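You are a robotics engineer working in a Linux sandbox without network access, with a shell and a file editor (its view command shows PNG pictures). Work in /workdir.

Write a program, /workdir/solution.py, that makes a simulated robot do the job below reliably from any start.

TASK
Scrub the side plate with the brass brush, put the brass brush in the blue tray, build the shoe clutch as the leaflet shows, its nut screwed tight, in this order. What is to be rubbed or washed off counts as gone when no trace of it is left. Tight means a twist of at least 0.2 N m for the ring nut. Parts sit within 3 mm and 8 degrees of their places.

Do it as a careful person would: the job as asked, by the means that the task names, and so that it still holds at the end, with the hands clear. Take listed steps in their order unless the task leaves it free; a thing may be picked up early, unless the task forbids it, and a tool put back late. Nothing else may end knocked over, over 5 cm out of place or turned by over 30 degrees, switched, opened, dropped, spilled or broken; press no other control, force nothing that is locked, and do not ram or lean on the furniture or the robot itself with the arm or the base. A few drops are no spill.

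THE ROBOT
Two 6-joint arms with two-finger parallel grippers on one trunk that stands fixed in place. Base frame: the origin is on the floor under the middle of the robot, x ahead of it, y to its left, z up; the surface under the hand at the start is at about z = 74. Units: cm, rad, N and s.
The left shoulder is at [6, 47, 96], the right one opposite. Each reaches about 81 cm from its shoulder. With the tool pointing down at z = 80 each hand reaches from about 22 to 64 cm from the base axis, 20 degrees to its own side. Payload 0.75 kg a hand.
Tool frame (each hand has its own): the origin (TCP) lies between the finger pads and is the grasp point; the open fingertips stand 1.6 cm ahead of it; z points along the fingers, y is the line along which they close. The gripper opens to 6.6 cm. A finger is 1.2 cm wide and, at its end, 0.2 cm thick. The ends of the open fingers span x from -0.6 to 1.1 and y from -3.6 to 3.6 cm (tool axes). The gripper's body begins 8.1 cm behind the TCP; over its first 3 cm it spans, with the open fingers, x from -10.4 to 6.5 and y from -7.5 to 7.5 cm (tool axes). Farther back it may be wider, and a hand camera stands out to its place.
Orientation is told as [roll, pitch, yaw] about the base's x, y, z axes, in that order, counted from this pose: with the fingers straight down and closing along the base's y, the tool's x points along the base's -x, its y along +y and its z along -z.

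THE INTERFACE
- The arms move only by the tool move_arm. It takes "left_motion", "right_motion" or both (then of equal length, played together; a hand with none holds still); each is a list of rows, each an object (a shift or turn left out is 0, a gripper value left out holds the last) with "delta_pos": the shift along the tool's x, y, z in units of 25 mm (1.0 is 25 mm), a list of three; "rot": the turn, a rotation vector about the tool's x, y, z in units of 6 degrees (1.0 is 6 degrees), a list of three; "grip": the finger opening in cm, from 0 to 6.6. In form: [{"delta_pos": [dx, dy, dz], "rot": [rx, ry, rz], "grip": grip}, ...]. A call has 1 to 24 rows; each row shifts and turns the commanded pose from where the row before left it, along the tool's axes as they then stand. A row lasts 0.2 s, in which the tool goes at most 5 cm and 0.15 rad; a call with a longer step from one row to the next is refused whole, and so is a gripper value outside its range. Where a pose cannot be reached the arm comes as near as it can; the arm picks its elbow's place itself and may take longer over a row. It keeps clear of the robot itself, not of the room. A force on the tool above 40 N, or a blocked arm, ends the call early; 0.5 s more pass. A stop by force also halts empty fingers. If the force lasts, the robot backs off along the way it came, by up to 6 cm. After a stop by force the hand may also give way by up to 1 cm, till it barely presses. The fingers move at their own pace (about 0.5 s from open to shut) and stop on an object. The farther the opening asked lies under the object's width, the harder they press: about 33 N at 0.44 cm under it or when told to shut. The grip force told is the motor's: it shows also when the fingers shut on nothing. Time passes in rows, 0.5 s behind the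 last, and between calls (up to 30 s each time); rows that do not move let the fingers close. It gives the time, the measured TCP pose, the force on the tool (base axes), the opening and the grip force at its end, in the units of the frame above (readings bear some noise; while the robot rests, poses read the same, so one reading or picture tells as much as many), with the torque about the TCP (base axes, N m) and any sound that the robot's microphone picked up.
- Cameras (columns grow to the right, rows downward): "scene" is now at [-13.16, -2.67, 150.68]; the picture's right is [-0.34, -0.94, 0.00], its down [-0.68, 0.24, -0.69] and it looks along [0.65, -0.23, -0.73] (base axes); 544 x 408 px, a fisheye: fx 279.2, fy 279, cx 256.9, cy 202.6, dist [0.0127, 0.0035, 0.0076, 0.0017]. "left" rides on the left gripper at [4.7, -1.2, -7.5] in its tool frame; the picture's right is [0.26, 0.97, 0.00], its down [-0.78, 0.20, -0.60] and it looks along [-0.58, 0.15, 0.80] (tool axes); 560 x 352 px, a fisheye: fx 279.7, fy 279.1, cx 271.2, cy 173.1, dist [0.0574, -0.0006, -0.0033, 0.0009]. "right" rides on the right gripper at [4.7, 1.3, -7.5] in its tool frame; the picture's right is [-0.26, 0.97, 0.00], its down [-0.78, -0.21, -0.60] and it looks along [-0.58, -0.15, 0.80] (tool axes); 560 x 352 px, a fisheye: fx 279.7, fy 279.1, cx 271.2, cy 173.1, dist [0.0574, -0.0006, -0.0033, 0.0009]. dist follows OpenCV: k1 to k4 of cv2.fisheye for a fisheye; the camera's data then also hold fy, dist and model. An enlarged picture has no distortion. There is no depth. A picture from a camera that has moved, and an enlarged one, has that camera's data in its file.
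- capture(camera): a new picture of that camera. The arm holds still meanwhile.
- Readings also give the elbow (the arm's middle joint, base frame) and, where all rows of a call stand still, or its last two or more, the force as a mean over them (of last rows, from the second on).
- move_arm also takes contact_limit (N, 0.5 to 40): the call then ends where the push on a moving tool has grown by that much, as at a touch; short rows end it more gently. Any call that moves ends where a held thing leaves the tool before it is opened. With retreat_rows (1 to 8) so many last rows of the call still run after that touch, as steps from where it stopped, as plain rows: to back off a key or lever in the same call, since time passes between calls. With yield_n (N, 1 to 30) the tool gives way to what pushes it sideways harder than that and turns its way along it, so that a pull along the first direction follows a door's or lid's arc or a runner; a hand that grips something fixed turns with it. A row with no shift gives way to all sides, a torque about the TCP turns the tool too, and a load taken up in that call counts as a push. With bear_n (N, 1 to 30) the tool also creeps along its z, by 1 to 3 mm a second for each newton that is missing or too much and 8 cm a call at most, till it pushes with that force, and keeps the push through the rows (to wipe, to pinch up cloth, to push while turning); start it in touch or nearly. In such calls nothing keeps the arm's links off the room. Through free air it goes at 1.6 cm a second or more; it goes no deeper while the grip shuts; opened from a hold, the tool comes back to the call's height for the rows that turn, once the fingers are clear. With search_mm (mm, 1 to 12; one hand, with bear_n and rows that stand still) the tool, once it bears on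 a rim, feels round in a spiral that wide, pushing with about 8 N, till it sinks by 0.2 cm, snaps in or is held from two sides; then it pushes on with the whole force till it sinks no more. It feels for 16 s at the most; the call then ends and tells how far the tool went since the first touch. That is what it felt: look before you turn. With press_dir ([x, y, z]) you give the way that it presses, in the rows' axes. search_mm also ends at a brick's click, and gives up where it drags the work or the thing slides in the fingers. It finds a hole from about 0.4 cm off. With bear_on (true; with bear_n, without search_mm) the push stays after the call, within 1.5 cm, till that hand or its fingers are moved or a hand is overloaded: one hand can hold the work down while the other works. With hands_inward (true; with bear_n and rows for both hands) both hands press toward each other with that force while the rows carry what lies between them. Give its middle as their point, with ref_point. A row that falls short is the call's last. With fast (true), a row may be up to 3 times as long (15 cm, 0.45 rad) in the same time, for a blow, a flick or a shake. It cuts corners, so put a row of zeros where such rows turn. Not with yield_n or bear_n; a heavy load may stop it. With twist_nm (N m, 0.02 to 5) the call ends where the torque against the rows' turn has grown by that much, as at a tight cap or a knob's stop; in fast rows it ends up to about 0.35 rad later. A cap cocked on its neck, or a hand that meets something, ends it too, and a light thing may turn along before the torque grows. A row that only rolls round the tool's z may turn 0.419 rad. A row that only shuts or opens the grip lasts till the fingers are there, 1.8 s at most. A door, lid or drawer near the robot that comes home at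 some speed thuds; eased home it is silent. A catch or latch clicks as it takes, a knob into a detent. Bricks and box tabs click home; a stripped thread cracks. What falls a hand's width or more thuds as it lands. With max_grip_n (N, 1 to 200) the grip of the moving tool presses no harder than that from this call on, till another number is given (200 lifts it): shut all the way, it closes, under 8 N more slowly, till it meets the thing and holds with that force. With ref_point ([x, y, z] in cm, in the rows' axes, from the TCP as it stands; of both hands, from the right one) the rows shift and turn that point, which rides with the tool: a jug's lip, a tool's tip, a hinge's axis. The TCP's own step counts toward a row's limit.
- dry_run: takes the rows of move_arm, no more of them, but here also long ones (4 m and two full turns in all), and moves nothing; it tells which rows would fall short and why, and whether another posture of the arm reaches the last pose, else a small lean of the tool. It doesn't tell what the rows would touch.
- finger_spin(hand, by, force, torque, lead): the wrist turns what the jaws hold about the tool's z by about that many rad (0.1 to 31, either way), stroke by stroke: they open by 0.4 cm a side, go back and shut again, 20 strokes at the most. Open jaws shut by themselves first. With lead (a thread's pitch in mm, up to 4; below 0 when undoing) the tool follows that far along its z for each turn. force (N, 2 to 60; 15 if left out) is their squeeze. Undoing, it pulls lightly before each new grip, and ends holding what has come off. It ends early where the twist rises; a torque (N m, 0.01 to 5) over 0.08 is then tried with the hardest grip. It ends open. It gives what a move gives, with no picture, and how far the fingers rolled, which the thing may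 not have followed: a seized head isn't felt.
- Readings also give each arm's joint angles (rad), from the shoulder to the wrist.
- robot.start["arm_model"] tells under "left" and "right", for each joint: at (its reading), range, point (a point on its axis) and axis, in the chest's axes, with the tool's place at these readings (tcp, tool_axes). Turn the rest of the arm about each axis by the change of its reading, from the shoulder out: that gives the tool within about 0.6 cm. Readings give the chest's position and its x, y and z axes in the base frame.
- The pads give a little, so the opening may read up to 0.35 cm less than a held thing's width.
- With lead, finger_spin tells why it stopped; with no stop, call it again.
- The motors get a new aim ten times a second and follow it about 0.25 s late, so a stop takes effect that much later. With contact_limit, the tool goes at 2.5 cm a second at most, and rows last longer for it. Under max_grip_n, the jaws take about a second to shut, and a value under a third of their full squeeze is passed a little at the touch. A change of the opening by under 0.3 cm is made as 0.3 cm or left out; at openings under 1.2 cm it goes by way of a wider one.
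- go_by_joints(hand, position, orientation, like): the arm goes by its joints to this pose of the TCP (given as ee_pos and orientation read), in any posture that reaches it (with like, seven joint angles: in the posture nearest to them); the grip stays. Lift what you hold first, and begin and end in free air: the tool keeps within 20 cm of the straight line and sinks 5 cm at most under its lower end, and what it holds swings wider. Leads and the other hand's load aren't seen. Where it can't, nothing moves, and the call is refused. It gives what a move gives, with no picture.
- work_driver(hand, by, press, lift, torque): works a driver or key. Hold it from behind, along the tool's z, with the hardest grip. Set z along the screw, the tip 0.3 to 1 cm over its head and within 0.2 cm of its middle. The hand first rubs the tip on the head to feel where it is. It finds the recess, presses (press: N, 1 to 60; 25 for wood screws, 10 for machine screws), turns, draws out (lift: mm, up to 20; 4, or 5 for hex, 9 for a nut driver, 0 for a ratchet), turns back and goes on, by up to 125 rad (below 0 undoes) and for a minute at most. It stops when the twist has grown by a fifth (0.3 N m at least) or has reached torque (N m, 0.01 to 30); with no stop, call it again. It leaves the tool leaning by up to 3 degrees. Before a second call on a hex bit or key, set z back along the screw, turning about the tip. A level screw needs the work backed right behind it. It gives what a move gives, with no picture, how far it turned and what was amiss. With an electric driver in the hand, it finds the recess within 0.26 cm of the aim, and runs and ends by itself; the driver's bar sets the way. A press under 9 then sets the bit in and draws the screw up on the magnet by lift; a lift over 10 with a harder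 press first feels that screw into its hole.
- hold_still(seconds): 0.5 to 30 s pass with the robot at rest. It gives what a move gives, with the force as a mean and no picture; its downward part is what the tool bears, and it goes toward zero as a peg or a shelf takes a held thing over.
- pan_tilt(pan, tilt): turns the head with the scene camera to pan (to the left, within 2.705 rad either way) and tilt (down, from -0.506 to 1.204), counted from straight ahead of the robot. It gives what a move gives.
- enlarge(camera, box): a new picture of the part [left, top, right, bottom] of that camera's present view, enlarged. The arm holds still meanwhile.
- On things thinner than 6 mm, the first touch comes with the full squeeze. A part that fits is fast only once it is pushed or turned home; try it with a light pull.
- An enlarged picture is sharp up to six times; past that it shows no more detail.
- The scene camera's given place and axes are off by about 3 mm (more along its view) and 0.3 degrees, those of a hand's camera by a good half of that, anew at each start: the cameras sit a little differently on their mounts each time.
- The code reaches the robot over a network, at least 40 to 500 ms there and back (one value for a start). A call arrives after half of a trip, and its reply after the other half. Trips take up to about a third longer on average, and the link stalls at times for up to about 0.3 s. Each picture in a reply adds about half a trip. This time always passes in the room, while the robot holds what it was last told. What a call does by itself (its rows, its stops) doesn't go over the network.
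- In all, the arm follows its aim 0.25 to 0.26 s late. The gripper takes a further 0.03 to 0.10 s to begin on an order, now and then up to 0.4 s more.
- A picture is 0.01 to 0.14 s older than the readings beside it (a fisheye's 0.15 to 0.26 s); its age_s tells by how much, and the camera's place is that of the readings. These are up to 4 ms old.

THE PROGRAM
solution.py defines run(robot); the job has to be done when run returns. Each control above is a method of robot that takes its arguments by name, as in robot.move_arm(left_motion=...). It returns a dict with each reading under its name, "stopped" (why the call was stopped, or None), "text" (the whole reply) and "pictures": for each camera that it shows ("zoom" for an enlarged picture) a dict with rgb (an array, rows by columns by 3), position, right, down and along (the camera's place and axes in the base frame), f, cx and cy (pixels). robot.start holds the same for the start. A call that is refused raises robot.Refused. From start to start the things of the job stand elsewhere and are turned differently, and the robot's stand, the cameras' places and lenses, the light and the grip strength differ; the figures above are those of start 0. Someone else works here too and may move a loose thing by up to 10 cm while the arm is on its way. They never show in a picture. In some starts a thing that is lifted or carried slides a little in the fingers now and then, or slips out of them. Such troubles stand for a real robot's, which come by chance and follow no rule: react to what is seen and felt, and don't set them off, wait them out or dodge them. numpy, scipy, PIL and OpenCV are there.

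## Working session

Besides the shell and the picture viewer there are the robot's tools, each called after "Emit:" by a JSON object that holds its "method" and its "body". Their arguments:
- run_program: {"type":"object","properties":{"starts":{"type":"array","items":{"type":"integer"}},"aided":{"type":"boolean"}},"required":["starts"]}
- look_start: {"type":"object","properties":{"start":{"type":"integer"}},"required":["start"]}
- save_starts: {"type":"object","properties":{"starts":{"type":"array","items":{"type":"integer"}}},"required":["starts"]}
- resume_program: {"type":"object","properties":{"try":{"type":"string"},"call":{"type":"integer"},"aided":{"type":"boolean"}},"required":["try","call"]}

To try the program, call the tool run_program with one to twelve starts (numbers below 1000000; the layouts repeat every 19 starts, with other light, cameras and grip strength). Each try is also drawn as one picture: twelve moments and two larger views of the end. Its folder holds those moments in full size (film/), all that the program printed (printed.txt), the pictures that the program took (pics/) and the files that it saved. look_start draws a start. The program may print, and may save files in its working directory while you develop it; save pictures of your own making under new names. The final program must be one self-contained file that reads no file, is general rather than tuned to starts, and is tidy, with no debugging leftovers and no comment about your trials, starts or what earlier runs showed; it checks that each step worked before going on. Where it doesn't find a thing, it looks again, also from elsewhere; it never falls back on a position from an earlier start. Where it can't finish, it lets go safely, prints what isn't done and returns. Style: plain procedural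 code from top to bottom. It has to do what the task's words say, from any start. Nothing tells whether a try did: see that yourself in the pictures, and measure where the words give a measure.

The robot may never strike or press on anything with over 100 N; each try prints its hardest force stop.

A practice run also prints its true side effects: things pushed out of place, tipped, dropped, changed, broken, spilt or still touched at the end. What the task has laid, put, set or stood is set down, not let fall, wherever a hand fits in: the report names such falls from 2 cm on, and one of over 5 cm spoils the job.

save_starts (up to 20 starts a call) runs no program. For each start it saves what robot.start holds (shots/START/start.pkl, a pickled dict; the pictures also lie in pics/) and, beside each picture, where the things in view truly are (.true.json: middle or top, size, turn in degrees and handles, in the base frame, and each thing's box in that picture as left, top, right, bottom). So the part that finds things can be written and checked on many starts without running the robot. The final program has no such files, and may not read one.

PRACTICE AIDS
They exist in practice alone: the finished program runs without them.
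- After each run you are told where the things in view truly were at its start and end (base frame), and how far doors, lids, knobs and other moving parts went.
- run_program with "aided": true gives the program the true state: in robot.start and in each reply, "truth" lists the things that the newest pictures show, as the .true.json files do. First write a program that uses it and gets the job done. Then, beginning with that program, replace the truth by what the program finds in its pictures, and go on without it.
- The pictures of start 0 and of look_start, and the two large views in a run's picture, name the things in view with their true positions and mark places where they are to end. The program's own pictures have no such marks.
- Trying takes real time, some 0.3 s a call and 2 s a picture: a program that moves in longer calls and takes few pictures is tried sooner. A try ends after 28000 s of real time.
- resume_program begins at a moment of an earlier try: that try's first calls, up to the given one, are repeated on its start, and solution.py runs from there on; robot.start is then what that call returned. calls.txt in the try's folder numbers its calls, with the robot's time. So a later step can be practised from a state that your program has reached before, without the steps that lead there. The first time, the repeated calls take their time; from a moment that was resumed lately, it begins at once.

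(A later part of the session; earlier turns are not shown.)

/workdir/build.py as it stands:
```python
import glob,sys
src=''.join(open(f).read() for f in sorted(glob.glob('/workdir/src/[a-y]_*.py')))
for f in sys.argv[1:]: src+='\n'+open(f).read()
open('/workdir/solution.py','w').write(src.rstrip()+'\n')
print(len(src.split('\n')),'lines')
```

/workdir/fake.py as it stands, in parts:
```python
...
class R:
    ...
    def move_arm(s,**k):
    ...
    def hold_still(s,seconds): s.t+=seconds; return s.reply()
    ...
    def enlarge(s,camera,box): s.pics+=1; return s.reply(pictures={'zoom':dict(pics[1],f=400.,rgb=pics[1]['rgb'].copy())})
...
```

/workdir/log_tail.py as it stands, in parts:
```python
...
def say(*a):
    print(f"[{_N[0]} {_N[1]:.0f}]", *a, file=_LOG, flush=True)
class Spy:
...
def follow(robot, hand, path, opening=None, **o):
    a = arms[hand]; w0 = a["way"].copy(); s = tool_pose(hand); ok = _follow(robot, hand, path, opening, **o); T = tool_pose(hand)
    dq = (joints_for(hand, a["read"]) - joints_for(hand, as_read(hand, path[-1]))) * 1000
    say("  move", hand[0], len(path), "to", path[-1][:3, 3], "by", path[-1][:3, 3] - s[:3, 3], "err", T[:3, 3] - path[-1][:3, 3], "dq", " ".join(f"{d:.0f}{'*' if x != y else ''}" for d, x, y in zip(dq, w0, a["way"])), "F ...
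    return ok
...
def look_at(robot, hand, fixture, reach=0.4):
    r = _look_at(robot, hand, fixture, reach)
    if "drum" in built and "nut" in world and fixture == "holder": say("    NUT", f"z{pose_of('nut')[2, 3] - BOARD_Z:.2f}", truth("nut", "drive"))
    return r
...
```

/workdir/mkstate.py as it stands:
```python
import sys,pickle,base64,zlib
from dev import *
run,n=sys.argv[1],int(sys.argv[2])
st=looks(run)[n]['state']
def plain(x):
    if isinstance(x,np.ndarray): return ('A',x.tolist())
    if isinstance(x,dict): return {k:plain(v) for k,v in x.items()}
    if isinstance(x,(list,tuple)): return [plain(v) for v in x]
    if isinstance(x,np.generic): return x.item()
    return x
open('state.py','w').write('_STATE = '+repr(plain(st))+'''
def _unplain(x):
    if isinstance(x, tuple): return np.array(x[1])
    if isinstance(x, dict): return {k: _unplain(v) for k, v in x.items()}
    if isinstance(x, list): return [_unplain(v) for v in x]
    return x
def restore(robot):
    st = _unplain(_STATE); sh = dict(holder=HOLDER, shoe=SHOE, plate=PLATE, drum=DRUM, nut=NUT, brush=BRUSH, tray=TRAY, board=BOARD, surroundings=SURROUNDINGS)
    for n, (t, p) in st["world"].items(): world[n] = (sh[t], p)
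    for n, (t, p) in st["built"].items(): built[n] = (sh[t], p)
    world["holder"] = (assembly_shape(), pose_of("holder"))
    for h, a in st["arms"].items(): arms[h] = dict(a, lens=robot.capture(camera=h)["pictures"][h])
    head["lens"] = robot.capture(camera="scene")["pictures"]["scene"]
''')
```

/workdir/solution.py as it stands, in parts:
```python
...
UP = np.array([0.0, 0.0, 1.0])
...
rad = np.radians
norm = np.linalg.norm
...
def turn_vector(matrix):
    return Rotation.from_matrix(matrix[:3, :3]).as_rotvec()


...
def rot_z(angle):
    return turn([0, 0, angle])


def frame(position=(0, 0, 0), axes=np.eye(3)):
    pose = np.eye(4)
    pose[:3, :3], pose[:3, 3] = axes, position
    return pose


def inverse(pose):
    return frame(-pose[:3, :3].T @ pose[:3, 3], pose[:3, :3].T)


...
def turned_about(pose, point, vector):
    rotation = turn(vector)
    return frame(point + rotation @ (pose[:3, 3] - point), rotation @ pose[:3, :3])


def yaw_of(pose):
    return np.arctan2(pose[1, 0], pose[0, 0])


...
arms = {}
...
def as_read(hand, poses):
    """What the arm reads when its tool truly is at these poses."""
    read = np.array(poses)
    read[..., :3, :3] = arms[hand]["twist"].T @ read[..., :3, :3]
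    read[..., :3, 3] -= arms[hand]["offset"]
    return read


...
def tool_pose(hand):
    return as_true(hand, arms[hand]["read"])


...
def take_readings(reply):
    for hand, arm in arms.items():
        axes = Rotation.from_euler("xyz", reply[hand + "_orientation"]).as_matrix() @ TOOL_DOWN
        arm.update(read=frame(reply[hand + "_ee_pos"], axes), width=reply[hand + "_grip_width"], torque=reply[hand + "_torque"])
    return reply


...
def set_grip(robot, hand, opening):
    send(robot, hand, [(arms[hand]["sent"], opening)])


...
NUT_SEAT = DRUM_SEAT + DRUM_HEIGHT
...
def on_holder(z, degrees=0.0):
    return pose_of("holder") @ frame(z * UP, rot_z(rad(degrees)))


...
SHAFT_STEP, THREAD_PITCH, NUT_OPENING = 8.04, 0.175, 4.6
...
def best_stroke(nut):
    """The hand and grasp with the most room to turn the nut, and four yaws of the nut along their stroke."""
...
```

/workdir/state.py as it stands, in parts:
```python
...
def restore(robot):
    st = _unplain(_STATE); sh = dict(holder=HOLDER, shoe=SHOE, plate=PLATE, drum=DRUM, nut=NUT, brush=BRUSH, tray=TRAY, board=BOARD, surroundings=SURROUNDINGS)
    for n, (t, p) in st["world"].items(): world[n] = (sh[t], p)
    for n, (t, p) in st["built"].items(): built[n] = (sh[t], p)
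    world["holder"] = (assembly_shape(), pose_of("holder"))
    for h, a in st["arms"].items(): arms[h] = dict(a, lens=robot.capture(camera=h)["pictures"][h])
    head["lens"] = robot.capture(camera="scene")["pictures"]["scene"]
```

```bash
cd /workdir && cat src/e_survey.py
```

```text
# ---------------------------------------------------------------- surveying the bench
# A view is a camera that stands still: a function that enlarges a place, and the pictures taken so far.

SHOES = ("shoe 1", "shoe 2", "shoe 3")
LOOSE = {"brush": BRUSH, **dict.fromkeys(SHOES, SHOE), "plate": PLATE, "drum": DRUM, "nut": NUT}
UPRIGHT, OVERTURNED = np.eye(3), rot_x(np.pi)
SHOE_MIRROR = turned_about(frame(), SHOE_HEIGHT / 2 * UP, polar(np.pi, 37.46))  # overturned, its body fills the same room
WAYS_TO_LIE = {
    "shoe": [UPRIGHT, OVERTURNED, rot_x(np.pi / 2) @ rot_z(rad(52)), rot_x(-np.pi / 2) @ rot_z(rad(52))],
    "nut": [UPRIGHT, rot_x(np.pi / 2)],
    "drum": [UPRIGHT, OVERTURNED],
    "plate": [UPRIGHT],
    "brush": [UPRIGHT, rot_x(np.pi / 2), rot_x(-np.pi / 2), OVERTURNED],
}
PLATE_SEAT, DRUM_SEAT, THREAD_TOP = DISC_TOP + SHOE_HEIGHT, 3.4, 9.2
NUT_SEAT = DRUM_SEAT + DRUM_HEIGHT
head = {}
last_seen = {}


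def pose_of(name):
    return world[name][1]


def middle_of(name):
    return apply(pose_of(name), world[name][0]["middle"])


def missing(names):
    return [name for name in names if name not in world and name not in built]


def things_near(point, radius, but=()):
    return [(thing, pose) for name, (thing, pose) in world.items()
            if name not in but and norm(apply(pose, thing["middle"]) - point) < radius + thing["radius"]]


def gap_to(things, points):
    gaps = [clearance(thing, apply(inverse(pose), points)) for thing, pose in things]
    return np.min(gaps, 0) if gaps else np.full(points.shape[:-1], np.inf)


def posed_at(thing, point, axes):
    return frame(point - axes @ thing["middle"], axes)


def on_holder(z, degrees=0.0):
    return pose_of("holder") @ frame(z * UP, rot_z(rad(degrees)))


def is_by_holder(thing, pose):
    return norm((apply(pose, thing["middle"]) - middle_of("holder"))[:2]) < 7


def seats_for(name):
    """Where a part may go now; nowhere before its turn."""
    if name in SHOES:
        taken = [yaw_of(seat) for _, seat in built.values()]
        return [on_holder(DISC_TOP, a) for a in (0, 120, 240) if all(abs(wrap(rad(a) - b)) > 1 for b in taken)]
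    turn_and_height = {"plate": (3, PLATE_SEAT), "drum": (4, DRUM_SEAT), "nut": (5, THREAD_TOP)}.get(name)
    return [on_holder(turn_and_height[1])] if turn_and_height and turn_and_height[0] == len(built) else []


def assembly_shape():
    """The holder with the parts that are built onto it, as one shape."""
    edges, rings, rods = [HOLDER["edges"]], HOLDER["rings"][:2], list(HOLDER["rods"])
    for part, seat in built.values():
        angle, z = np.degrees(yaw_of(seat)), seat[2, 3]
        edges.append(np.c_[apply(seat, part["edges"][:, :3]), part["edges"][:, 3:] @ seat[:3, :3].T])
        (rods if part["rods"] else rings).extend(tuple(np.add(ring, (0, 0, 0, 0, angle, angle, z, z))) for ring in part["rings"])
    return shape("holder", edges, HOLDER["middle"], HOLDER["radius"], rings, HOLDER["boxes"], rods)


def count_as_built(name, seat):
    world.pop(name, None)
    built[name] = (LOOSE[name], inverse(pose_of("holder")) @ seat)
    world["holder"] = (assembly_shape(), pose_of("holder"))


def count_as_loose(name):
    part, seat = built.pop(name)
    world.update({"holder": (assembly_shape(), pose_of("holder")), name: (part, pose_of("holder") @ seat)})


def brought_to_rest(thing, pose, direction, supports):
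    """Slide a pose along a direction to where it touches the supports, if possible on all sides of its middle."""
    slides, skin = np.arange(-5, 5, 0.05), apply(pose, thing["skin"])
    gaps, gaps_below = (gap_to(supports, skin + slides[:, None, None] * direction - down * UP) for down in (0, 0.1))
    spread = (skin - apply(pose, thing["middle"])) @ np.array([polar(1, a) for a in range(0, 360, 30)]).T
    borne = (gaps < 0.35) & (gaps_below < gaps - 0.05)
    topples = np.where(borne[..., None], spread, -9).max(1).min(1) < -0.5
    return shifted(pose, slides[np.argmin(np.abs(gaps.min(1)) + 0.45 * topples + 0.03 * np.abs(slides))] * direction)


def colour_masks(picture):
    red, blue = tints(picture)
    wood = (np.abs(red - 0.18) < 0.12) & (np.abs(blue + 0.28) < 0.11)
    bright = picture["rgb"][..., 0] > 100
    if wood.sum() > 1000:
        red, blue = red - np.median(red[wood]) + 0.18, blue - np.median(blue[wood]) - 0.28
        bright = picture["rgb"][..., 0] > 0.8 * np.median(picture["rgb"][wood, 0])
    grey = (red > -0.07) & (red < 0.12) & (np.abs(blue - 0.07) < 0.115)
    return dict(wood=wood, green=(red < -0.08) & (blue < 0), red=(red > 0.5) & (blue > -0.25), grey=grey,
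                blue=(red < -0.35) & (blue > 0.45), orange=(red > 0.45) & (blue < -0.25) & bright,
                plate=grey | ((red > -0.07) & (red < 0.25) & (np.abs(blue + 0.02) < 0.15)))


def bench_mask(picture, back=19.5):
    """The pixels that show the board and the table around it, so far back, without the basket."""
    pixels = np.dstack(np.meshgrid(*map(np.arange, picture["rgb"].shape[1::-1])))
    x, y, _ = np.moveaxis(apply(inverse(pose_of("board")), on_plane(picture, pixels, BOARD_Z + 1)), -1, 0)
    return (x > -25) & (x < back) & (y > -48) & (y < 44) & ((y < 27.5) | (x < 0)) & ~picture.get("mask", np.False_)


def patches(picture, mask, z, least):
    """The patches of a mask that cover at least so many cm2 at height z, largest first: (area, points, core)."""
    mask = cv2.morphologyEx(mask.astype(np.uint8), cv2.MORPH_OPEN, np.ones((3, 3)))
    (count, labels), depth, found = cv2.connectedComponents(mask), cv2.distanceTransform(mask, cv2.DIST_L2, 5), []
    for label in range(1, count):
        pixels = np.argwhere(labels == label)[:, ::-1]
        corners = on_plane(picture, pixels.mean(0) + [[0, 0], [1, 0], [0, 1]], z)
        area = len(pixels) * norm(np.cross(corners[1] - corners[0], corners[2] - corners[0]))
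        if area >= least:
            points = on_plane(picture, pixels, z)
            found.append((area, points, points[depth[labels == label].argmax()]))
    return sorted(found, key=lambda patch: -patch[0])


def main_patch(picture, mask, z, least):
    """The points of the largest patch and of those near it, or None."""
    found = [points for _, points, _ in patches(picture, mask, z, least)]
    return np.vstack([points for points in found if norm(points.mean(0) - found[0].mean(0)) < 14]) if found else None


def outline_of(points):
    """The middle of the least rectangle around points, and the direction of its long side."""
    (x, y), (length, width), degrees = cv2.minAreaRect(points[:, :2].astype(np.float32))
    return np.array([x, y, points[0, 2]]), rad(degrees + 90 * (width > length))


def is_plausible(picture, thing, pose):
    """Whether a fit lies on the bench, is no shoe that is known, and holds more in its outline than bare bench."""
    masks, middle = colour_masks(picture), apply(pose, thing["middle"])
    bare, outline = masks["wood"] | masks["green"], painted(picture, [apply(pose, thing["skin"])], 2)
    if thing is SHOE:
        known = [*world.values(), *((part, pose_of("holder") @ seat) for part, seat in built.values())]
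        sights = [apply(place, SHOE["middle"]) - picture["position"] for part, place in known if part is SHOE]
        if any(norm(np.cross(sight, unit(middle - picture["position"]))) < 1.2 for sight in sights):
            return False
    return bare[outline].mean() < 0.7 and gap_to(things_near(middle, 0) if thing is SHOE else [world["surroundings"]], middle) > 0.2


def head_view(robot):
    return (lambda point, radius: zoom(robot, "scene", head["lens"], point, radius)), []


def close_up(view, point, radius):
    """An enlarged picture of a place; an earlier one of this view serves if it shows it."""
    enlarge, pictures = view
    for picture in pictures:
        pixel, margin = project(picture, point), radius * pixels_per_cm(picture, point)
        if (pixel > margin).all() and (pixel < np.array(picture["rgb"].shape[1::-1]) - margin).all():
            return picture
    pictures.append(enlarge(point, radius))
    return pictures[-1]


def fit_standing(picture, thing, point, yaws, z, others=()):
    guesses = [frame([point[0], point[1], z], rot_z(yaw)) for yaw in yaws]
    pose, quality = fit(picture, thing, guesses, 2.5, others, (1, 1, 1, 0.01, 0.01, 0.15))
    middle = on_plane(picture, project(picture, apply(pose, thing["middle"])), z + thing["middle"][2])
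    return posed_at(thing, middle, rot_z(yaw_of(pose))), quality


def lying_poses(thing, point):
    """Groups of poses in which a loose thing may lie at a point, the likeliest first."""
    tips = [turn(polar(rad(24 if thing is not PLATE else 11), azimuth)) for azimuth in range(0, 360, 60)]
    ways = WAYS_TO_LIE[thing["name"]]
    for some_ways, some_tips in itertools.product((ways[:1], ways[1:]), ([UPRIGHT], tips)):
        yield [posed_at(thing, point, tip @ rot_z(rad(yaw)) @ way) for way in some_ways for tip in some_tips
               for yaw in range(0, 120 if thing is PLATE else 360, 360 if thing["period"] == 0 and abs(way[2, 2]) > 0.5 else 15)]


def brush_poses(picture, points):
    """Poses that put the ends of the brush on the ends of its patch."""
    centre, yaw = outline_of(points)
    reach = (points - centre) @ polar(1, np.degrees(yaw))
    ends = project(picture, [points[reach < reach.min() + 0.6].mean(0), points[reach > reach.max() - 0.6].mean(0)])
    lines = []
    for rise, (tail, tip) in itertools.product(np.arange(-3.2, 3.3, 0.8), (ends, ends[::-1])):
        tail, tip = on_plane(picture, tail, centre[2] - rise), on_plane(picture, tip, centre[2] + rise)
        axes = rot_z(np.arctan2(*(tip - tail)[1::-1])) @ rot_y(-np.arcsin(unit(tip - tail)[2]))
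        lines.append((abs(norm(tip - tail) - 16.6) + 0.1 * abs(rise), frame((tail + tip) / 2, axes)))
    return [[pose @ frame(axes=rot_x(rad(roll))) @ frame(-1.7 * UP) for roll in np.arange(0, 360, 22.5)
             for _, pose in sorted(lines, key=lambda found: found[0])[:10]]]


def flat_on_board(picture, pose):
    """The pose in which the brush looks as in this one, but lies on the board: on its tail and bristles, a side or its back."""
    way, heights = max(zip(WAYS_TO_LIE["brush"], ((0.35, 2.0), (0.8, 0.7), (0.8, 0.7), (1.35, 1.35))), key=lambda lie: lie[0][2] @ pose[2, :3])
    tail, tip = (on_plane(picture, project(picture, apply(pose, [x, 0, 1.68])), BOARD_Z + z) for x, z in zip((-8.5, 8.5), heights))
    axes = rot_z(np.arctan2(*(tip - tail)[1::-1])) @ rot_y(-np.arcsin(unit(tip - tail)[2])) @ way
    return frame((tail + tip) / 2, axes) @ frame(-1.68 * UP)


def fit_lying(picture, thing, groups, reach, keep):
    """Fit a loose thing from groups of guesses till one fits well, and let it rest on what is under it."""
    best, near = (None, 0.0), []
    for guesses in groups:
        if guesses and best[1] < 0.72:
            near = things_near(apply(guesses[0], thing["middle"]), thing["radius"] + 3, but=["surroundings", "board"])
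            best = max(best, fit(picture, thing, guesses, reach, near, (1.0, 0.3), keep), key=lambda found: found[1])
    if best[0] is None:
        return best
    sight = unit(apply(best[0], thing["middle"]) - picture["position"])
    supports = [(dict(support, rings=[ring for ring in support["rings"] if ring[3] > 1]), pose) for support, pose in near]
    pose = brought_to_rest(thing, best[0], sight, supports + [world["board"]])
    resting = refine(picture, thing, pose, near, (4, 3, 2, 2), (0.15, 0.3))
    if thing is BRUSH and norm((pose - best[0])[:3, 3]) > 1.2:
        flat = refine(picture, thing, flat_on_board(picture, best[0]), near, (6, 4, 3, 2, 2), (0.3, 0.3, 0.1, 0.01, 0.01, 0.03))
        return flat if flat[1] > resting[1] - 0.1 else resting
    return resting


def find_fixtures(view, overview):
    """Find the board, the holder and the tray."""
    masks = colour_masks(overview)
    if "board" not in world:
        grid = np.dstack(np.meshgrid(np.arange(10, 90, 0.5), np.arange(-50, 60, 0.5), [BOARD_Z], indexing="ij"))
        wood = sample(masks["wood"] - np.float32(2) * masks["green"], project(overview, grid))
        cover = cv2.boxFilter(wood, -1, (104, 64), borderType=cv2.BORDER_CONSTANT)
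        pose, quality = fit_standing(overview, BOARD, grid[cover > cover.max() - 0.003].mean(0), [0], BOARD_Z)
        if quality < 0.4:
            raise Failed("the board is not clear to see")
        world.update(board=(BOARD, pose), surroundings=(surroundings_shape(pose), pose))
    for name, thing, colour in (("holder", assembly_shape(), "red"), ("tray", TRAY, "blue")):
        points = main_patch(overview, masks[colour] & bench_mask(overview), BOARD_Z + 1.3, 12)
        if points is None:
            raise Failed(f"the {name} is not in sight")
        point, yaw = outline_of(points)
        yaws = [yaw] if thing is TRAY else yaw + np.pi / 2 * np.arange(4)
        if name in world:
            yaws = [min(yaws, key=lambda a: abs(wrap(a - yaw_of(pose_of(name)))))]
        picture = close_up(view, point + 2 * UP, 11)
        pose, quality = fit_standing(picture, thing, point, yaws, BOARD_Z)
        if name in world:
            again = fit_standing(picture, thing, pose_of(name)[:3, 3], [yaw_of(pose_of(name))], BOARD_Z)
            pose, quality = max(again, (pose, quality), key=lambda found: found[1])
        if name == "holder" and name in world and quality < 0.45:
            cover = [(DRUM, frame([point[0], point[1], BOARD_Z + z])) for z in (3, 5.5, 8)]
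            pose, quality = max(fit_standing(picture, thing, point, yaws, BOARD_Z, cover), (pose, quality), key=lambda found: found[1])
        if quality < 0.3:
            raise Failed(f"the {name} is not clear to see")
        world[name] = (thing, pose)


def spun(thing, pose):
    """A pose, with the turns that a fit would not find by itself: the plate's yaw and the brush's roll."""
    if thing is BRUSH:
        level = rot_z(yaw_of(pose)) @ rot_y(-np.arcsin(pose[2, 0]))
        return [posed_at(thing, apply(pose, thing["middle"]), level @ way) for way in WAYS_TO_LIE["brush"]]
    return [pose @ frame(axes=rot_z(rad(yaw))) for yaw in (range(-60, 60, 15) if thing is PLATE else [0])]


def fit_above(picture, thing, seat, rises):
    """Fit a part that is straight above a seat by one of the rises. Gives that rise and its turn, or None."""
    guesses = [raised_by(pose, rise) for rise in rises[::6] for pose in spun(thing, seat)]
    pose, quality = fit(picture, thing, guesses, 0.3, [world["holder"]], (0.3, 0.05), 5)
    track = project(picture, apply(seat, thing["middle"]) + rises[:, None] * UP)
    off = norm(track - project(picture, apply(pose, thing["middle"])), axis=1) / pixels_per_cm(picture, seat[:3, 3])
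    return (rises[off.argmin()], pose[:3, :3]) if quality > 0.5 and off.min() < (0.6 if thing is DRUM else 0.25) else None


def find_on_holder(view, name):
    """Look for a part in its seat, where it counts as built, or stuck on its way there."""
    thing, picture = LOOSE[name], close_up(view, middle_of("holder") + 2 * UP, 10)
    lowest, highest, play = (-1.2, 1.3, 0.45) if thing is NUT else (0, 6.8 if thing is DRUM else 5.2, 0.25)
    for seat in seats_for(name):
        found = fit_above(picture, thing, seat, np.arange(lowest, highest, 0.05))
        if found:
            rise, axes = found
            change = turn_vector(seat[:3, :3].T @ axes) * [1, 1, thing["period"] != 0]
            if abs(rise) < play and norm(change) < rad(8):
                return count_as_built(name, seat)
            world[name] = (thing, posed_at(thing, apply(seat, thing["middle"]) + rise * UP, axes))
            return


def find_again(view, name):
    """Look for a thing where it was last known to be. If it has stayed so on the holder, it keeps its height."""
    thing, pose = LOOSE[name], last_seen[name]
    middle = apply(pose, thing["middle"])
    if is_by_holder(thing, pose):
        find_on_holder(view, name)
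    if missing([name]):
        picture = close_up(view, middle, thing["radius"] + 2)
        found, quality = fit_lying(picture, thing, [spun(thing, pose)], 1.0, 4)
        sight, change = unit(middle - picture["position"]), middle - apply(found, thing["middle"]) if quality else O
        has_stayed = is_by_holder(thing, pose) and norm(np.cross(sight, change)) < 0.5
        if quality > 0.62:
            world[name] = (thing, shifted(found, has_stayed * (change @ sight) * sight))


def find_at(view, names, seeds):
    """Look for things of one shape at these points."""
    thing, fits = LOOSE[names[0]], []
    for seed in seeds:
        if sum(quality > 0.72 for _, quality in fits) < len(names):
            picture = close_up(view, seed, thing["radius"] + 2)
            pose, quality = fit_lying(picture, thing, lying_poses(thing, seed), 2.0, 5)
            if quality > 0.55 and is_plausible(picture, thing, pose):
                same = [k for k, (found, _) in enumerate(fits) if norm(apply(pose - found, thing["middle"])) < 1.5]
                fits.append(max([(pose, quality)] + [fits.pop(k) for k in same[::-1]], key=lambda found: found[1]))
    for name, (pose, _) in zip(names, sorted(fits, key=lambda found: -found[1])):
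        world[name] = (thing, pose)


def find_by_patches(view, overview, mask, names, area):
    """Look for things of one shape, each covering about that area, in the patches of a mask."""
    known = [apply(pose, thing["skin"]) for thing, pose in things_near(O, np.inf, but=["board", "surroundings", "tray", "holder"])]
    on_base = world["holder"][0]["skin"][:, 2] > 1.35
    mask = mask & ~painted(overview, known + [apply(pose_of("holder"), world["holder"][0]["skin"][on_base])], 2)
    found, seeds = patches(overview, mask, BOARD_Z + LOOSE[names[0]]["middle"][2] - 0.2, 0.3 * area), []
    for size, points, core in sorted(found, key=lambda patch: abs(np.log(patch[0] / area)))[:6]:
        count, criteria = int(np.clip(round(size / area), 1, 5)), (cv2.TERM_CRITERIA_MAX_ITER, 10, 0)
        centres = cv2.kmeans(points.astype(np.float32), count, None, criteria, 2, cv2.KMEANS_PP_CENTERS)[2].astype(float)
        seeds += list(centres) + [core] * bool(norm(centres - core, axis=1).min() > 1.5)
    find_at(view, names, seeds)


def find_loose(view, overview):
    """Look for all the things that are missing."""
    for name in missing(last_seen):
        find_again(view, name)
    if missing(["plate"]):
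        stand = apply(pose_of("board"), PLATE_STAND)
        pose, quality = fit_standing(close_up(view, stand, 7), PLATE, stand, rad(np.arange(0, 120, 15)), stand[2])
        if quality > 0.45 and norm(pose[:3, 3] - stand) < 0.8:
            world["plate"] = (PLATE, pose)
    masks = colour_masks(overview)
    points = main_patch(overview, masks["orange"] & bench_mask(overview), BOARD_Z + 1.6, 2)
    if missing(["brush"]) and points is not None:
        pose, quality = fit_lying(close_up(view, outline_of(points)[0], 11), BRUSH, brush_poses(overview, points), 0.6, 24)
        if quality > 0.4:
            world["brush"] = (BRUSH, pose)
    kinds = ((["drum"], "grey", 105), (["plate"], "plate", 60), (SHOES, "grey", 16), (["nut"], "grey", 7))
    for back, (names, colour, area) in itertools.product((16, 20), kinds):
        if missing(names):
            find_by_patches(view, overview, masks[colour] & bench_mask(overview, back), missing(names), area)


def survey(robot):
    """See from the head where everything is that is not held or built in. The arms must be parked."""
    for name in LOOSE:
        if name in world and not hand_with(name):
            last_seen[name] = world.pop(name)[1]
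    view = head_view(robot)
    overview = view[0](np.array([44.0, 0.0, BOARD_Z]), 42)
    find_fixtures(view, overview)
    find_loose(view, overview)
```

```bash
cd /workdir && cat src/f_plan.py; grep -n -B12 -A12 "twist_nm" src_bak6/i_build.py | head -80
```

```text
# ---------------------------------------------------------------- choosing grasps and ways
# A grasp is the tool's pose in the thing's frame before and after it shuts, the width between the pads, and a cost.

TIP = np.array([0.28, 0.0, 1.66])  # the middle between the fingertips, in the tool's frame
STAND_OFF = 4.5
BRISTLES = np.array([6.35, 0.0, 0.0])


def finger_points(opening):
    """Points on the two fingers, in the tool's frame."""
    points = []
    for back in (0, 0.5, 1.1, 1.8, 2.5, 3.1, 3.7, 4.3, 4.9, 5.7, 6.6):
        xs = np.linspace(-0.205 - 0.36 * back, 0.757 + 0.21 * back, 3 + int(0.7 * back))
        points += [(x, opening / 2 + min(0.29 + 0.42 * back, 2.8), TIP[2] - back) for x in xs]
        points += [(x, opening / 2 + 0.02 + 0.096 * back, TIP[2] - back) for x in xs[[0, -1]]]
    return np.array([points, np.array(points) * [1, -1, 1]])


def body_points():
    """Points on the gripper's body, its camera and its camera bracket."""
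    boxes = [((-3, 3, 4), (-7.5, 7.5, 8), (-11, -8.1, 2)), ((-10.4, -4.8, 4), (-2.6, 2.6, 3), (-13, -8.1, 2)),
             ((4.3, 6.5, 2), (-2.6, 2.6, 3), (-11, -8.1, 2)), ((3.6, 5.6, 2), (-2.4, 2.4, 3), (-6.9, -6.9, 1)),
             ((-3.2, 2.6, 3), (-6.3, 6.3, 6), (-6.3, -6.3, 1)), ((-3.5, 3.5, 2), (-4, 4, 2), (-20, -14, 3))]
    return np.vstack([list(itertools.product(*(np.linspace(*span) for span in box))) for box in boxes])


BODY = body_points()
PAD_CORNERS = [(-1.5, 0, -2), (-0.205, 0, 1.66), (0.757, 0, 1.66), (1.51, 0, -2)]
PAD = np.vstack([line(a, b, 0.05)[:, :3] for a, b in zip(PAD_CORNERS, PAD_CORNERS[1:])])


def placed(poses, points):
    """The same points in each of a stack of poses."""
    return np.einsum("nij,kj->nki", poses[:, :3, :3], points) + poses[:, None, :3, 3]


def hand_gaps(tools, opening, things):
    """For each tool pose, the least gap between the things and the fingers, and the body."""
    fingers = gap_to(things, placed(tools, finger_points(opening).reshape(-1, 3))).min(1)
    return fingers, gap_to(things, placed(tools, BODY)).min(1)


def pinches(point, closing, width, pitches, cost=0.0):
    """Grasps from above with the pads on either side of a point, swung about the closing line by the pitches."""
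    for pitch, flip in itertools.product(rad(pitches), (1, -1)):
        z = turn(pitch * closing) @ -UP
        axes = np.c_[np.cross(flip * closing, z), flip * closing, z]
        tip = point + 0.6 * np.sin(pitch) * np.cross(UP, closing)
        yield frame(tip - axes @ TIP, axes), width, cost + 0.25 * np.sin(pitch) ** 2 + 0.1 * (axes[2, 0] > 0.1)


def wall_pinches(angle, inner, outer, top, depth, lean, pitches, cost=0.0):
    """Grasps across a curved wall, so deep below its top, with the hand leaning outward to clear the shaft.

    The inner pad bears on the wall with both its edges, so the wall centres itself on that chord."""
    outward, ahead = polar(1, angle), polar(1, angle + 90)
    for pose, _, total in pinches(O, outward, 0, pitches, cost):
        pad = apply(pose, PAD)
        rise = top - depth - pad[:, 2].min()
        span = pad[pad[:, 2] + rise < top] @ ahead
        chord = np.sqrt(inner ** 2 - np.ptp(span) ** 2 / 4)
        pose = shifted(pose, (chord + outer) / 2 * outward - (span.min() + span.max()) / 2 * ahead + rise * UP)
        yield turned_about(pose, polar(chord, angle, top), rad(lean) * ahead), round(outer - chord, 1), total


def when_turned(way, grasps):
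    """Grasps that are told for a thing turned that way, in the thing's own frame."""
    return [(frame(axes=way.T) @ pose, width, cost) for pose, width, cost in grasps]


def grasp_table(groups, dip=0.0):
    """With a dip, the fingertips go so much farther down before they shut, to bear on what the thing lies on."""
    poses, widths, costs = zip(*itertools.chain(*groups))
    return dict(pose=np.array(poses), held=np.array(poses), width=np.array(widths), cost=np.array(costs), dip=np.full(len(costs), dip))


def with_leaning(grasps, rolls):
    """The grasps with the hand leaning across the brush by each of the rolls; as the fingers shut, the brush rolls into line."""
    tables = []
    for roll in rolls:
        poses = [turned_about(pose, apply(pose, TIP) + 0.2 * UP, [rad(roll), 0, 0]) for pose in grasps["pose"]]
        tables.append(dict(grasps, pose=np.array(poses), cost=grasps["cost"] + abs(roll) / 100))
    return joined(*tables)


def joined(*tables):
    return {key: np.concatenate([table[key] for table in tables]) for key in tables[0]}


def some(grasps, which):
    return {key: values[which] for key, values in grasps.items()}


def both_ways(*pitches):
    return sorted({sign * pitch for pitch in pitches for sign in (1, -1)})


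def plate_grasps(lean):
    """The thin plate stays between the pads only if they are upright and not swung far.

    They go beside a pin and past the shoe's lining, with the camera on top, from where it sees past the plate."""
    grasps = grasp_table(wall_pinches(hole + best + off, 1.87, 4.8, 0.2, 0.72, lean, [side * pitch], abs(pitch - 28) / 14 + abs(off) / 40)
                         for hole in (0, 120, 240) for side, best in ((1, 100), (-1, 104)) for off in range(-2, 14, 3)
                         for pitch in (24, 28, 32, 37, 42))
    return some(grasps, grasps["pose"][:, 2, 0] < 0)


PLATE_LEAN, PLATE_TIP = 2, 10  # the plate is tipped to go on, so that the inner finger clears the shaft
ELBOW_BEND = {"drum": 0.35, "plate": -0.1}
SWINGS = both_ways(0, 12, 24, 33, 40, 47, 54)
ALL_ROUND = SWINGS + both_ways(60, 120, 130, 140, 150, 165, 180)
ACROSS = polar(1, 90)
GRASPS = {
    "shoe": grasp_table(wall_pinches(a, 2.443, 4.895, SHOE_HEIGHT, 0.75, 5, SWINGS, abs(a - 38) / 150) for a in range(20, 66, 9)),
    "plate": dict(plate_grasps(PLATE_LEAN), pose_at_goal=plate_grasps(PLATE_LEAN + PLATE_TIP)["pose"]),
    "drum": grasp_table(pinches(3.45 * UP, polar(1, a), 4.0, SWINGS + both_ways(60)) for a in range(0, 180, 10)),
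    "nut": grasp_table(pinches(0.62 * UP, polar(1, a), 2.81, ALL_ROUND) for a in range(0, 180, 10)),
    "brush": grasp_table(pinches([x, 0, z], ACROSS, width, SWINGS, cost) for x, z, width, cost in
                         ((-5.5, 2.0, 1.6, 0.1), (-2, 2.0, 1.6, 0), (1.5, 0.9, 1.05, 0.1), (3.5, 0.9, 1.2, 0.15), (6.35, 0.8, 1.3, 0.25))),
}
SCRUBBING_GRASP = some(grasp_table([pinches(BRISTLES + 1.15 * UP, ACROSS, 1.3, [-5])]), [0])
FLAT_PLATE_GRASPS = grasp_table([wall_pinches(a, 1.87, 4.8, 0.2, 0.02, 0, [pitch], abs(pitch) / 40)
                                 for a in range(0, 360, 20) for pitch in SWINGS], 0.6)
TIPPED_SHOE_GRASPS = grasp_table(wall_pinches(a, 2.443, 4.895, SHOE_HEIGHT, 0.6 + max(-lean, 0) / 24, lean, SWINGS, 0.1 + abs(lean) / 80)
                                 for a in (20, 38, 56) for lean in both_ways(16, 26))
GRASPS_FOR_MOVING = dict(GRASPS, plate=FLAT_PLATE_GRASPS, shoe=joined(GRASPS["shoe"], TIPPED_SHOE_GRASPS))
FINGERTIPS_ON_PLATE = grasp_table(pinches((0.5 + 0.48 * abs(np.sin(rad(pitch)))) * UP, polar(1, a), OPEN, [pitch], abs(a % 60 - 30) / 100)
                                  for a in range(0, 180, 10) if abs(a % 60 - 30) < 15 for pitch in SWINGS)
GRASPS_FOR_PASSING = {
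    "brush": joined(with_leaning(GRASPS["brush"], both_ways(0, 14, 22, 30)),
                    with_leaning(grasp_table(when_turned(way, pinches(way @ [x, 0, 2.2] - 0.25 * UP, ACROSS, 1.7, SWINGS))
                                             for way in WAYS_TO_LIE["brush"][1:] for x in (-5.5, -2)), both_ways(0, 14, 24))),
    "shoe": grasp_table([when_turned(OVERTURNED, wall_pinches(-a, 2.443, 4.895, 0, 0.7, 0, SWINGS)) for a in (15, 38, 65)]
                        + [when_turned(way, pinches(way @ polar(3.6, a, 0.75), ACROSS, 1.5, SWINGS))
                           for way in WAYS_TO_LIE["shoe"][2:] for a in (0, 12, 65, 78)]),
}


def opening_for(width):
    return min(OPEN, width + 1.5)


def reach_ease(hand, name, tools, rise):
    """1 where the arm has room to spare at these poses, above and behind them; below 0 where it has none."""
    rooms = [joint_room(hand, poses, ELBOW_BEND.get(name, 0))
             for poses in (tools, raised_by(tools, rise), backed_off(tools, STAND_OFF))]
    most = 1 - 0.035 * np.maximum(strain(hand, tools), 0) * (name == "drum")
    return np.where(tools[..., 2, 2] < -0.45, np.minimum(np.min(rooms, 0) / 0.25, most), -9)


def grasp_ease(hand, name, poses, grasps, rise=2.0, play=None):
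    """As reach_ease, for grasps of a thing at these poses, counting also the room around the hand.

    A pose of the tool that has been tried in vain counts for less."""
    tools = poses @ grasps["pose"]
    ease = reach_ease(hand, name, tools, rise)
    for width in np.unique(grasps["width"]):
        which = np.flatnonzero((ease > -0.3) & (grasps["width"] == width))
        if len(which):
            things = things_near(tools[which, :3, 3].mean(0), 20 + np.ptp(tools[which, :3, 3], axis=0).max(), but=[name])
            opening = opening_for(width) if play is None else width + play
            fingers, body = hand_gaps(tools[which], opening, things)
            behind = hand_gaps(backed_off(tools[which], 2.0), opening, things)[0]
            ease[which] = np.min([ease[which], (np.minimum(fingers, behind) - 0.03) / 0.22, (body - 0.3) / 1.2], 0)
    for tried in arms[hand]["tried"]:
        change = inverse(tried) @ tools
        alike = (norm(change[:, :3, 3], axis=1) < 2.5) & (np.trace(change, axis1=1, axis2=2) > 3.85)
        ease = ease - alike * np.maximum(0.35 * ease, 0.04)
    return ease


def goal_options(name, goals, grasps, rise, hands):
    """For each hand, the ease of each grasp at the goal that suits it best, and that goal's number."""
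    options, grasps = {}, dict(grasps, pose=grasps.get("pose_at_goal", grasps["pose"]))
    for hand in hands:
        eases = np.array([reach_ease(hand, name, goal @ grasps["pose"], rise) for goal in goals])
        for k in range(len(goals)):
            worthwhile = (eases[k] > -0.3) & (eases[k] >= np.sort(eases, 0)[-min(3, len(goals))])
            eases[k, ~worthwhile] = -9
            eases[k, worthwhile] = grasp_ease(hand, name, goals[k], some(grasps, worthwhile), rise, 0.15)
        options[hand] = (eases.max(0), eases.argmax(0))
    return options


def free_spots(name):
    """Upright poses of a thing on the board or on the table to its left, well clear of the other things.

    The plate can be taken well only from its posts. To be turned over, the nut is stood on its rim."""
    thing = world[name][0]
    if thing is PLATE:
        return np.array([pose_of("board") @ frame(PLATE_STAND, rot_z(rad(yaw))) for yaw in range(0, 360, 15)])
    lying = rot_y(rad(-5.5)) if thing is BRUSH else UPRIGHT
    turns = [rot_z(rad(yaw)) @ lying for yaw in range(0, 360, 90 if thing["period"] == 0 else 15)]
    if thing is NUT and lean_of(pose_of(name)) > rad(60):
        turns += [rot_z(rad(yaw)) @ rot_x(np.pi / 2) for yaw in range(0, 360, 20)]
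    lifts = [-((thing["skin"] - thing["middle"]) @ axes[2]).min() for axes in turns]
    others = things_near(O, np.inf, but=[name, "board"]) + [(dict(BOARD, boxes=BOARD["boxes"][2:]), pose_of("board"))]
    found = []
    for low, high, z in (((-15, -25), (15, 25), 0.0), ((-21, 27.5), (1, 41), TABLE_Z - BOARD_Z)):
        spots = np.array([posed_at(thing, np.array([x, y, z + lift]), axes) for x in np.arange(low[0] + 2, high[0], 2.5)
                          for y in np.arange(low[1] + 3, high[1], 2.5) for axes, lift in zip(turns, lifts)])
        points = placed(spots, thing["skin"][::1 + len(thing["skin"]) // 40])
        inside = ((points[..., :2] > low) & (points[..., :2] < high)).all((1, 2))
        points[..., 2] = 1.2
        found += list(pose_of("board") @ spots[inside][gap_to(others, apply(pose_of("board"), points[inside])).min(1) > 1.8])
    return np.array(found)


def worth(ease):
    """A lack of room counts thrice."""
    return np.minimum(ease, 3 * ease)


def plan_move(name, goals, final_grasps, rise, hands=HANDS, detours=2):
    """The next move that brings a thing to one of the goals, by way of free spots if need be.

    Gives (merit, hand, grasp, pose to bring it to, whether that is a goal)."""
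    finals = goal_options(name, goals, final_grasps, rise, hands)
    plans = [(-9, None, None, None, False)]
    for hand, (ease, goal) in finals.items():
        usable = np.flatnonzero(ease > -0.3)
        grasps, there = some(final_grasps, usable), ease[usable]
        here = grasp_ease(hand, name, pose_of(name), grasps)
        merits = worth(np.minimum(here, there)) + 0.45 * (here >= np.minimum(there, 0)) - grasps["cost"]
        plans += [(merits[k], hand, some(grasps, k), goals[goal[usable[k]]], True) for k in np.argsort(-merits)[:1]]
    if max(plan[0] for plan in plans) < (0.0 if name == "plate" else 0.95):
        plans += plans_by_spot(name, finals, final_grasps, detours)
    return max(plans, key=lambda plan: plan[0])


def plans_by_spot(name, finals, final_grasps, detours):
    """Moves that set a thing down where one of the final grasps can take it and raise it again."""
    spots, grasps = free_spots(name), GRASPS_FOR_MOVING[world[name][0]["name"]]
    if not len(spots):
        return []

    def best_few(hand, table, ease, per_strain=0.0):
        return [(hand, table, k, np.minimum(ease[k], 1 - per_strain * strain(hand, spots @ table["pose"][k])))
                for k in np.argsort(table["cost"] - ease)[:24] if ease[k] > -0.2]

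    def best_at_spots(options):
        merits = np.array([worth(np.minimum(ease, reach_ease(hand, name, spots @ table["pose"][k], 2.0))) - table["cost"][k]
                           for hand, table, k, ease in options])
        return merits.max(0), [options[k] for k in merits.argmax(0)]

    def merit_at(s, hand, table, k, ease):
        return worth(min(ease[s], grasp_ease(hand, name, spots[s], some(table, [k]))[0])) - table["cost"][k]

    firsts = [o for hand in HANDS for o in best_few(hand, grasps, grasp_ease(hand, name, pose_of(name), grasps))]
    seconds = [o for hand, (ease, _) in finals.items() for o in best_few(hand, final_grasps, ease, 0.25 * (name == "drum"))]
    if not (firsts and seconds):
        return []
    (first_merit, first), (second_merit, second) = best_at_spots(firsts), best_at_spots(seconds)
    way = 0.002 * norm(spots[:, :3, 3] - pose_of(name)[:3, 3], axis=1)
    plans = []
    for s in np.argsort(way - np.minimum(first_merit, second_merit) - 0.2 * (first_merit + second_merit))[:60]:
        merits, (hand, table, k, _) = (merit_at(s, *first[s]), merit_at(s, *second[s])), first[s]
        plans.append((min(merits) + 0.1 * min(np.ptp(merits), 1) - way[s], hand, some(table, k), spots[s], False))
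    if detours > 1 and max(plan[0] for plan in plans) < 0.3:
        good = [s for s in np.argsort(-second_merit)[:300:10] if merit_at(s, *second[s]) > 0.4]
        if good:
            merit, hand, grasp, spot, _ = plan_move(name, spots[good], grasps, 2.0, HANDS, 1)
            plans.append((min(merit, 1) - 0.4, hand, grasp, spot, False))
    return plans


def plan_hand_over(name, goals, final_grasps, rise, hands):
    """How one hand can take a thing that lies on its side or far off, and hold it out for the other to take the right way.

    Gives (merit, (giver, its grasp, the pose to hold the thing in, the taker's grasp), the goal for that or None)."""
    thing, plans = world[name][0], [(-9, None, None)]
    gives, plain = GRASPS_FOR_PASSING[thing["name"]], GRASPS[thing["name"]]
    points = apply(pose_of("board"), chance.uniform([-14, -14, 9], [-3, 14, 18], (4000, 3)))
    poses = np.array([posed_at(thing, *pair) for pair in zip(points, Rotation.from_quat(chance.normal(size=(4000, 4))).as_matrix())])
    things, finals = things_near(O, np.inf, but=[name]), goal_options(name, goals, final_grasps, rise, hands)

    def holding_ease(hand, grasp):
        tools = poses @ grasp["held"]
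        room = np.minimum(joint_room(hand, tools), joint_room(hand, backed_off(tools, 6)))
        own_side = 0.25 - np.sign(SHOULDERS[hand][1]) * tools[:, 1, 2]
        return np.min([room / 0.3, own_side / 0.6, (0.4 - tools[:, 2, 2]) / 0.6, np.ones(len(tools))], 0)

    def best_few(table, merits, aims):
        return [(merits[k], some(table, k), aims[k]) for k in np.argsort(-merits)[:16] if merits[k] > -0.8]

    for giver, taker in (HANDS, HANDS[::-1]):
        takes = best_few(plain, 0.6 - plain["cost"], [None] * len(plain["cost"]))
        if taker in finals:
            takes += best_few(final_grasps, finals[taker][0] + 0.2 - final_grasps["cost"], np.array(goals)[finals[taker][1]])
        eases = [holding_ease(taker, take) for _, take, _ in takes]
        for first, give, _ in best_few(gives, grasp_ease(giver, name, pose_of(name), gives) - gives["cost"], gives["cost"]):
            giving = holding_ease(giver, give) - 0.02 * (points[:, 2] - BOARD_Z)
            for (second, take, goal), ease in zip(takes, eases):
                tools = np.array([backed_off(take["pose"], distance) for distance in (0, 2, 5)])
                fingers, body = hand_gaps(tools, opening_for(take["width"]), [(hand_shape(give["width"] + 1), give["held"])])
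                apart = min(fingers.min() / 0.5, (body.min() - 0.8) / 1.5, 1)
                for s in np.argsort(-np.minimum(giving, ease))[:4 * int(apart > 0)]:
                    clear = min(gaps.min() for gaps in hand_gaps(poses[s] @ np.array([give["held"], *tools]), 4, things)) / 3
                    merits = (first, second, apart, giving[s], ease[s], min(clear, 1))
                    plans.append((0.7 * min(merits) + 0.3 * np.mean(merits), (giver, give, poses[s], take), goal))
    return max(plans, key=lambda plan: plan[0])


def raised(hand, pose, z):
    """The pose lifted to height z, and drawn toward the shoulder as far as the arm needs."""
    if z <= pose[2, 3]:
        return pose
    pose = raised_by(pose, z - pose[2, 3])
    for _ in range(20):
        if joints_for(hand, as_read(hand, pose))[2] < 0.75:
            pose = shifted(pose, polar(-0.5, np.degrees(bearing(hand, pose[:3, 3]))))
    return pose


def hand_points(hand, opening=None):
    """Points on the hand and on its load, in the tool's frame."""
    arm = arms[hand]
    load = [apply(arm["in_hand"], world[arm["holds"]][0]["skin"])] if arm["holds"] else []
    return np.vstack([BODY, *finger_points(opening or arm["width"]), *load])


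def travel(robot, hand, goal, opening=None):
    """Go to a true pose by the lowest way that keeps the hand and its load clear of everything."""
    start, points = tool_pose(hand), hand_points(hand, opening)
    things, best = things_near(O, np.inf, but=[arms[hand]["holds"]]) + [hand_as_thing(other(hand))], (-np.inf, None)
    for back, z in itertools.product((0, 9), (0, 83, 87, 91, 95, 100)):
        ends = [backed_off(end, back) if joint_room(hand, backed_off(end, back)) > 0 else end for end in (start, goal)]
        corners = [start, *(raised(hand, end, z) for end in ends), goal]
        path = [pose for a, b in zip(corners, corners[1:]) if not np.allclose(a, b) for pose in by_joints(hand, a, b)] or [goal]
        poses = np.array([start] + [between(a, b, share) for a, b in zip([start] + path, path) for share in (0.33, 0.67, 1)])
        gaps = gap_to(things, placed(poses, points)).min(1)
        wanted = np.minimum(*(gaps[end] + 0.25 * norm(poses[:, :3, 3] - poses[end, :3, 3], axis=1) for end in (0, -1)))
        climbs = np.maximum(-np.diff(joints_for(hand, as_read(hand, poses))[:, 1]), 0) * (strain(hand, poses[1:]) > 0)
        spare = (gaps - np.minimum(wanted, 2.5)).min() - 50 * climbs.sum() * bears_drum(hand)
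        best = max(best, (spare - 0.005 * z - 0.02 * back, path), key=lambda way: way[0])
        if spare > -0.3:
            break
    move(robot, hand, best[1], opening)


def is_parked(hand):
    return norm(tool_pose(hand)[:3, 3] - park_pose(hand)[:3, 3]) < 4


def park(robot, hand):
    """Take a hand out of the way. Its error holds only in part for the next place, and not at all if too large to be true."""
    arm = arms[hand]
    if not is_parked(hand):
        travel(robot, hand, park_pose(hand))
        arm["offset"] = 0.75 * arm["offset"]
    if norm(turn_vector(arm["twist"])) > rad(12) or norm(arm["offset"]) > 3:
        correct_hand(hand, arm["read"])

201-    for stroke in range(int(2.5 / advance)):
202-        move(robot, hand, swing(first, 0.0))
203-        for _ in range(3):
204-            look(first)
205-            if norm((tool_pose(hand) - tool(first))[:3, 3]) < 0.2:
206-                break
207-            follow(robot, hand, [tool(first)])
208-        set_grip(robot, hand, 0)
209-        if not 2.2 < arm["width"] < 3.1:
210-            raise Failed(f"the fingers shut to {arm['width']:.1f} cm on the nut")
211-        arm.update(holds="nut", in_hand=inverse(grasp), taken_at=tool(first))
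212-        near_seat = heights[-1] < NUT_SEAT + 0.25
213:        free = follow(robot, hand, swing(last, -advance - 0.1), twist_nm=TIGHT if near_seat else 2 * TIGHT)
214-        resists = "twist" in arm["stop"] or "torque" in arm["stop"]
215-        look(last if free else None)
216-        heights.append((pose_of("nut") - pose_of("holder"))[2, 3])
217-        if stroke * advance > 0.4 and min(heights[-3:]) > THREAD_TOP - 0.1:
218-            raise Failed("the nut does not take the thread")
219-        arm["holds"] = None
220-        set_grip(robot, hand, NUT_OPENING)
221-        strokes_at_seat += heights[-1] < NUT_SEAT + 0.1
222-        if heights[-1] < NUT_SEAT + 0.1 and (resists or strokes_at_seat * advance > 0.3):
223-            return let_go(robot, hand, 0.4)
224-    raise Failed("the nut does not come down on the drum")
225-
```

```bash
cd /workdir && sed -i 's/board=BOARD, surroundings=SURROUNDINGS)/board=BOARD, surroundings=surroundings_shape(st["world"]["board"][1]))/' mkstate.py && python3 mkstate.py 020_start144 557 && cat > exp7.py <<'EOF'
def run(robot):
    robot = Spy(robot); restore(robot)
    take_readings(robot.hold_still(seconds=0.5))
    hand, grasp, yaws = best_stroke(on_holder(NUT_SEAT)); arm = arms[hand]
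    def tool(deg, rise=0.0, g=None): return frame(on_holder(NUT_SEAT + rise)[:3, 3], rot_z(rad(deg))) @ (grasp if g is None else g)
    def yaw_true():
        robot.enlarge(camera=hand, box=[200, 100, 400, 300])
        return [t for t in _T if "nut" in t["name"]]
    def note(tag, see=True):
        r = robot.last; F, M = np.array(r[hand + "_contact_force"]), np.array(r[hand + "_torque"])
        lever = (tool_pose(hand)[:3, 3] - on_holder(NUT_SEAT)[:3, 3]) / 100
        t = yaw_true() if see else []
        say("REC", tag, "handyaw", f"{np.degrees(yaw_of(tool_pose(hand) @ inverse(grasp))):.1f}", "nut", [x.get("yaw") for x in t], "tz", M[2], f"axis {M[2] + np.cross(lever, F)[2]:.2f}", "F", F, "w", arm["width"], arm["stop"][:70])
    def goto(deg, g=None):
        set_grip(robot, hand, NUT_OPENING)
        here = np.degrees(yaw_of(tool_pose(hand) @ inverse(grasp)))
        follow(robot, hand, [tool(a, 0, g) for a in np.linspace(here, deg, 2 + int(abs(deg - here) / 7))[1:]])
        for _ in range(3):
            look_at(robot, hand, "holder", 0.9)
            if norm((tool_pose(hand) - tool(deg, 0, g))[:3, 3]) < 0.15: break
            follow(robot, hand, [tool(deg, 0, g)])
        set_grip(robot, hand, 0)
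    def stroke(a, b, step, g=None, **o):
        return follow(robot, hand, [tool(x, 0, g) for x in np.linspace(a, b, 1 + int(round(abs(a - b) / step)))[1:]], **o)
    def undo():
        goto(-62); stroke(-62, -25, 6); note("undone")
    say("TRUTH", yaw_true())
    note("start")
    undo()
    goto(-18)
    for a in range(-18, -78, -3):
        stroke(a, a - 3, 1.5); note(f"step {a - 3}")
    for limit in (0.08, 0.14, 0.2, 0.26):
        undo(); goto(-15); stroke(-15, -21, 2); note("run-in")
        stroke(-21, -78, 2.4, twist_nm=limit); note(f"limit {limit}")
    for step in (2.5, 8):
        undo(); goto(-15); stroke(-15, -75, step); note(f"pace {step}")
        goto(-15); stroke(-15, -75, step); note(f"pace {step} again")
    goto(-15); arm["stop"] = ""
    start = arm["sent"]; axis = as_read(hand, tool_pose(hand)); centre = (arm["sent"] @ inverse(grasp))[:3, 3]
    rows, last = [], start
    for k in range(1, 4):
        here = turned_about(start, centre, -k * rad(18) * UP); step, last = inverse(last) @ here, here
        rows.append(dict(delta_pos=(step[:3, 3] / 2.5).tolist(), rot=(turn_vector(step) / rad(6)).tolist()))
    take_readings(robot.move_arm(**{hand + "_motion": rows}, fast=True)); arm["sent"] = last; note("fast")
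    set_grip(robot, hand, NUT_OPENING)
    say("END")
EOF
python3 build.py log_tail.py state.py exp7.py && python3 -c "import ast;ast.parse(open('solution.py').read())"
```

```text
2503 lines
```

Emit:
{"method": "resume_program", "body": {"try": "020_start144", "call": 557, "aided": true}}

```text
start 144: the program ran to its end; ended at 1248 s after 246 calls; force stops 0; side effects: sc holder is still touched; sc nut is still touched; picture: runs/021_start144/film.png
truly, at the start (base frame, cm): brass brush middle [35.9, 2.5, 76.0], turned 19.0 degrees; side plate middle [38.0, 12.6, 76.7], turned -90.0 degrees; tin top [53.1, 20.2, 75.6], turned -90.0 degrees; clutch shoe middle [47.5, -15.6, 75.9], turned -38.0 degrees; clutch shoe middle [40.7, -25.4, 75.9], turned 54.0 degrees; clutch shoe middle [30.9, -21.8, 75.7], turned 15.0 degrees; clutch drum middle [55.1, -29.7, 77.3], turned 35.0 degrees; ring nut middle [54.4, 8.3, 75.8], turned 149.0 degrees; shoe clutch board middle [47.8, -2.0, 75.4], turned -90.0 degrees; blue tray middle [53.1, 20.2, 76.1], turned -90.0 degrees; drive plate on its holder middle [53.3, -2.0, 80.1], turned -90.0 degrees
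truly, at the end (base frame, cm): brass brush middle [53.5, 20.0, 76.7], turned 180.0 degrees; side plate middle [53.3, -2.4, 80.1], turned -121.0 degrees; tin top [53.1, 20.0, 75.6], turned -90.0 degrees; clutch drum middle [53.3, -2.4, 81.0], turned 112.0 degrees; ring nut middle [53.3, -2.4, 84.0], turned 84.0 degrees; drive plate on its holder middle [53.3, -2.4, 80.1], turned -92.0 degrees; shoe clutch board middle [47.7, -2.2, 75.4], turned -90.0 degrees; blue tray middle [53.1, 20.0, 76.1], turned -90.0 degrees; shoe clutch leaflet middle [78.4, -4.6, 87.3], turned -83.0 degrees; orange washing basket middle [67.3, 38.3, 78.2], turned -86.0 degrees; blue work shirt middle [69.5, 39.3, 78.8], its own corners (two of the hem, then the upper outer ends) [[67.9, 48.6, 74.8], [71.5, 38.3, 74.6], [55.9, 46.2, 75.6], [74.9, 46.6, 74.5]], the middle of its top edge [67.0, 27.9, 74.8], 12% lying open
```

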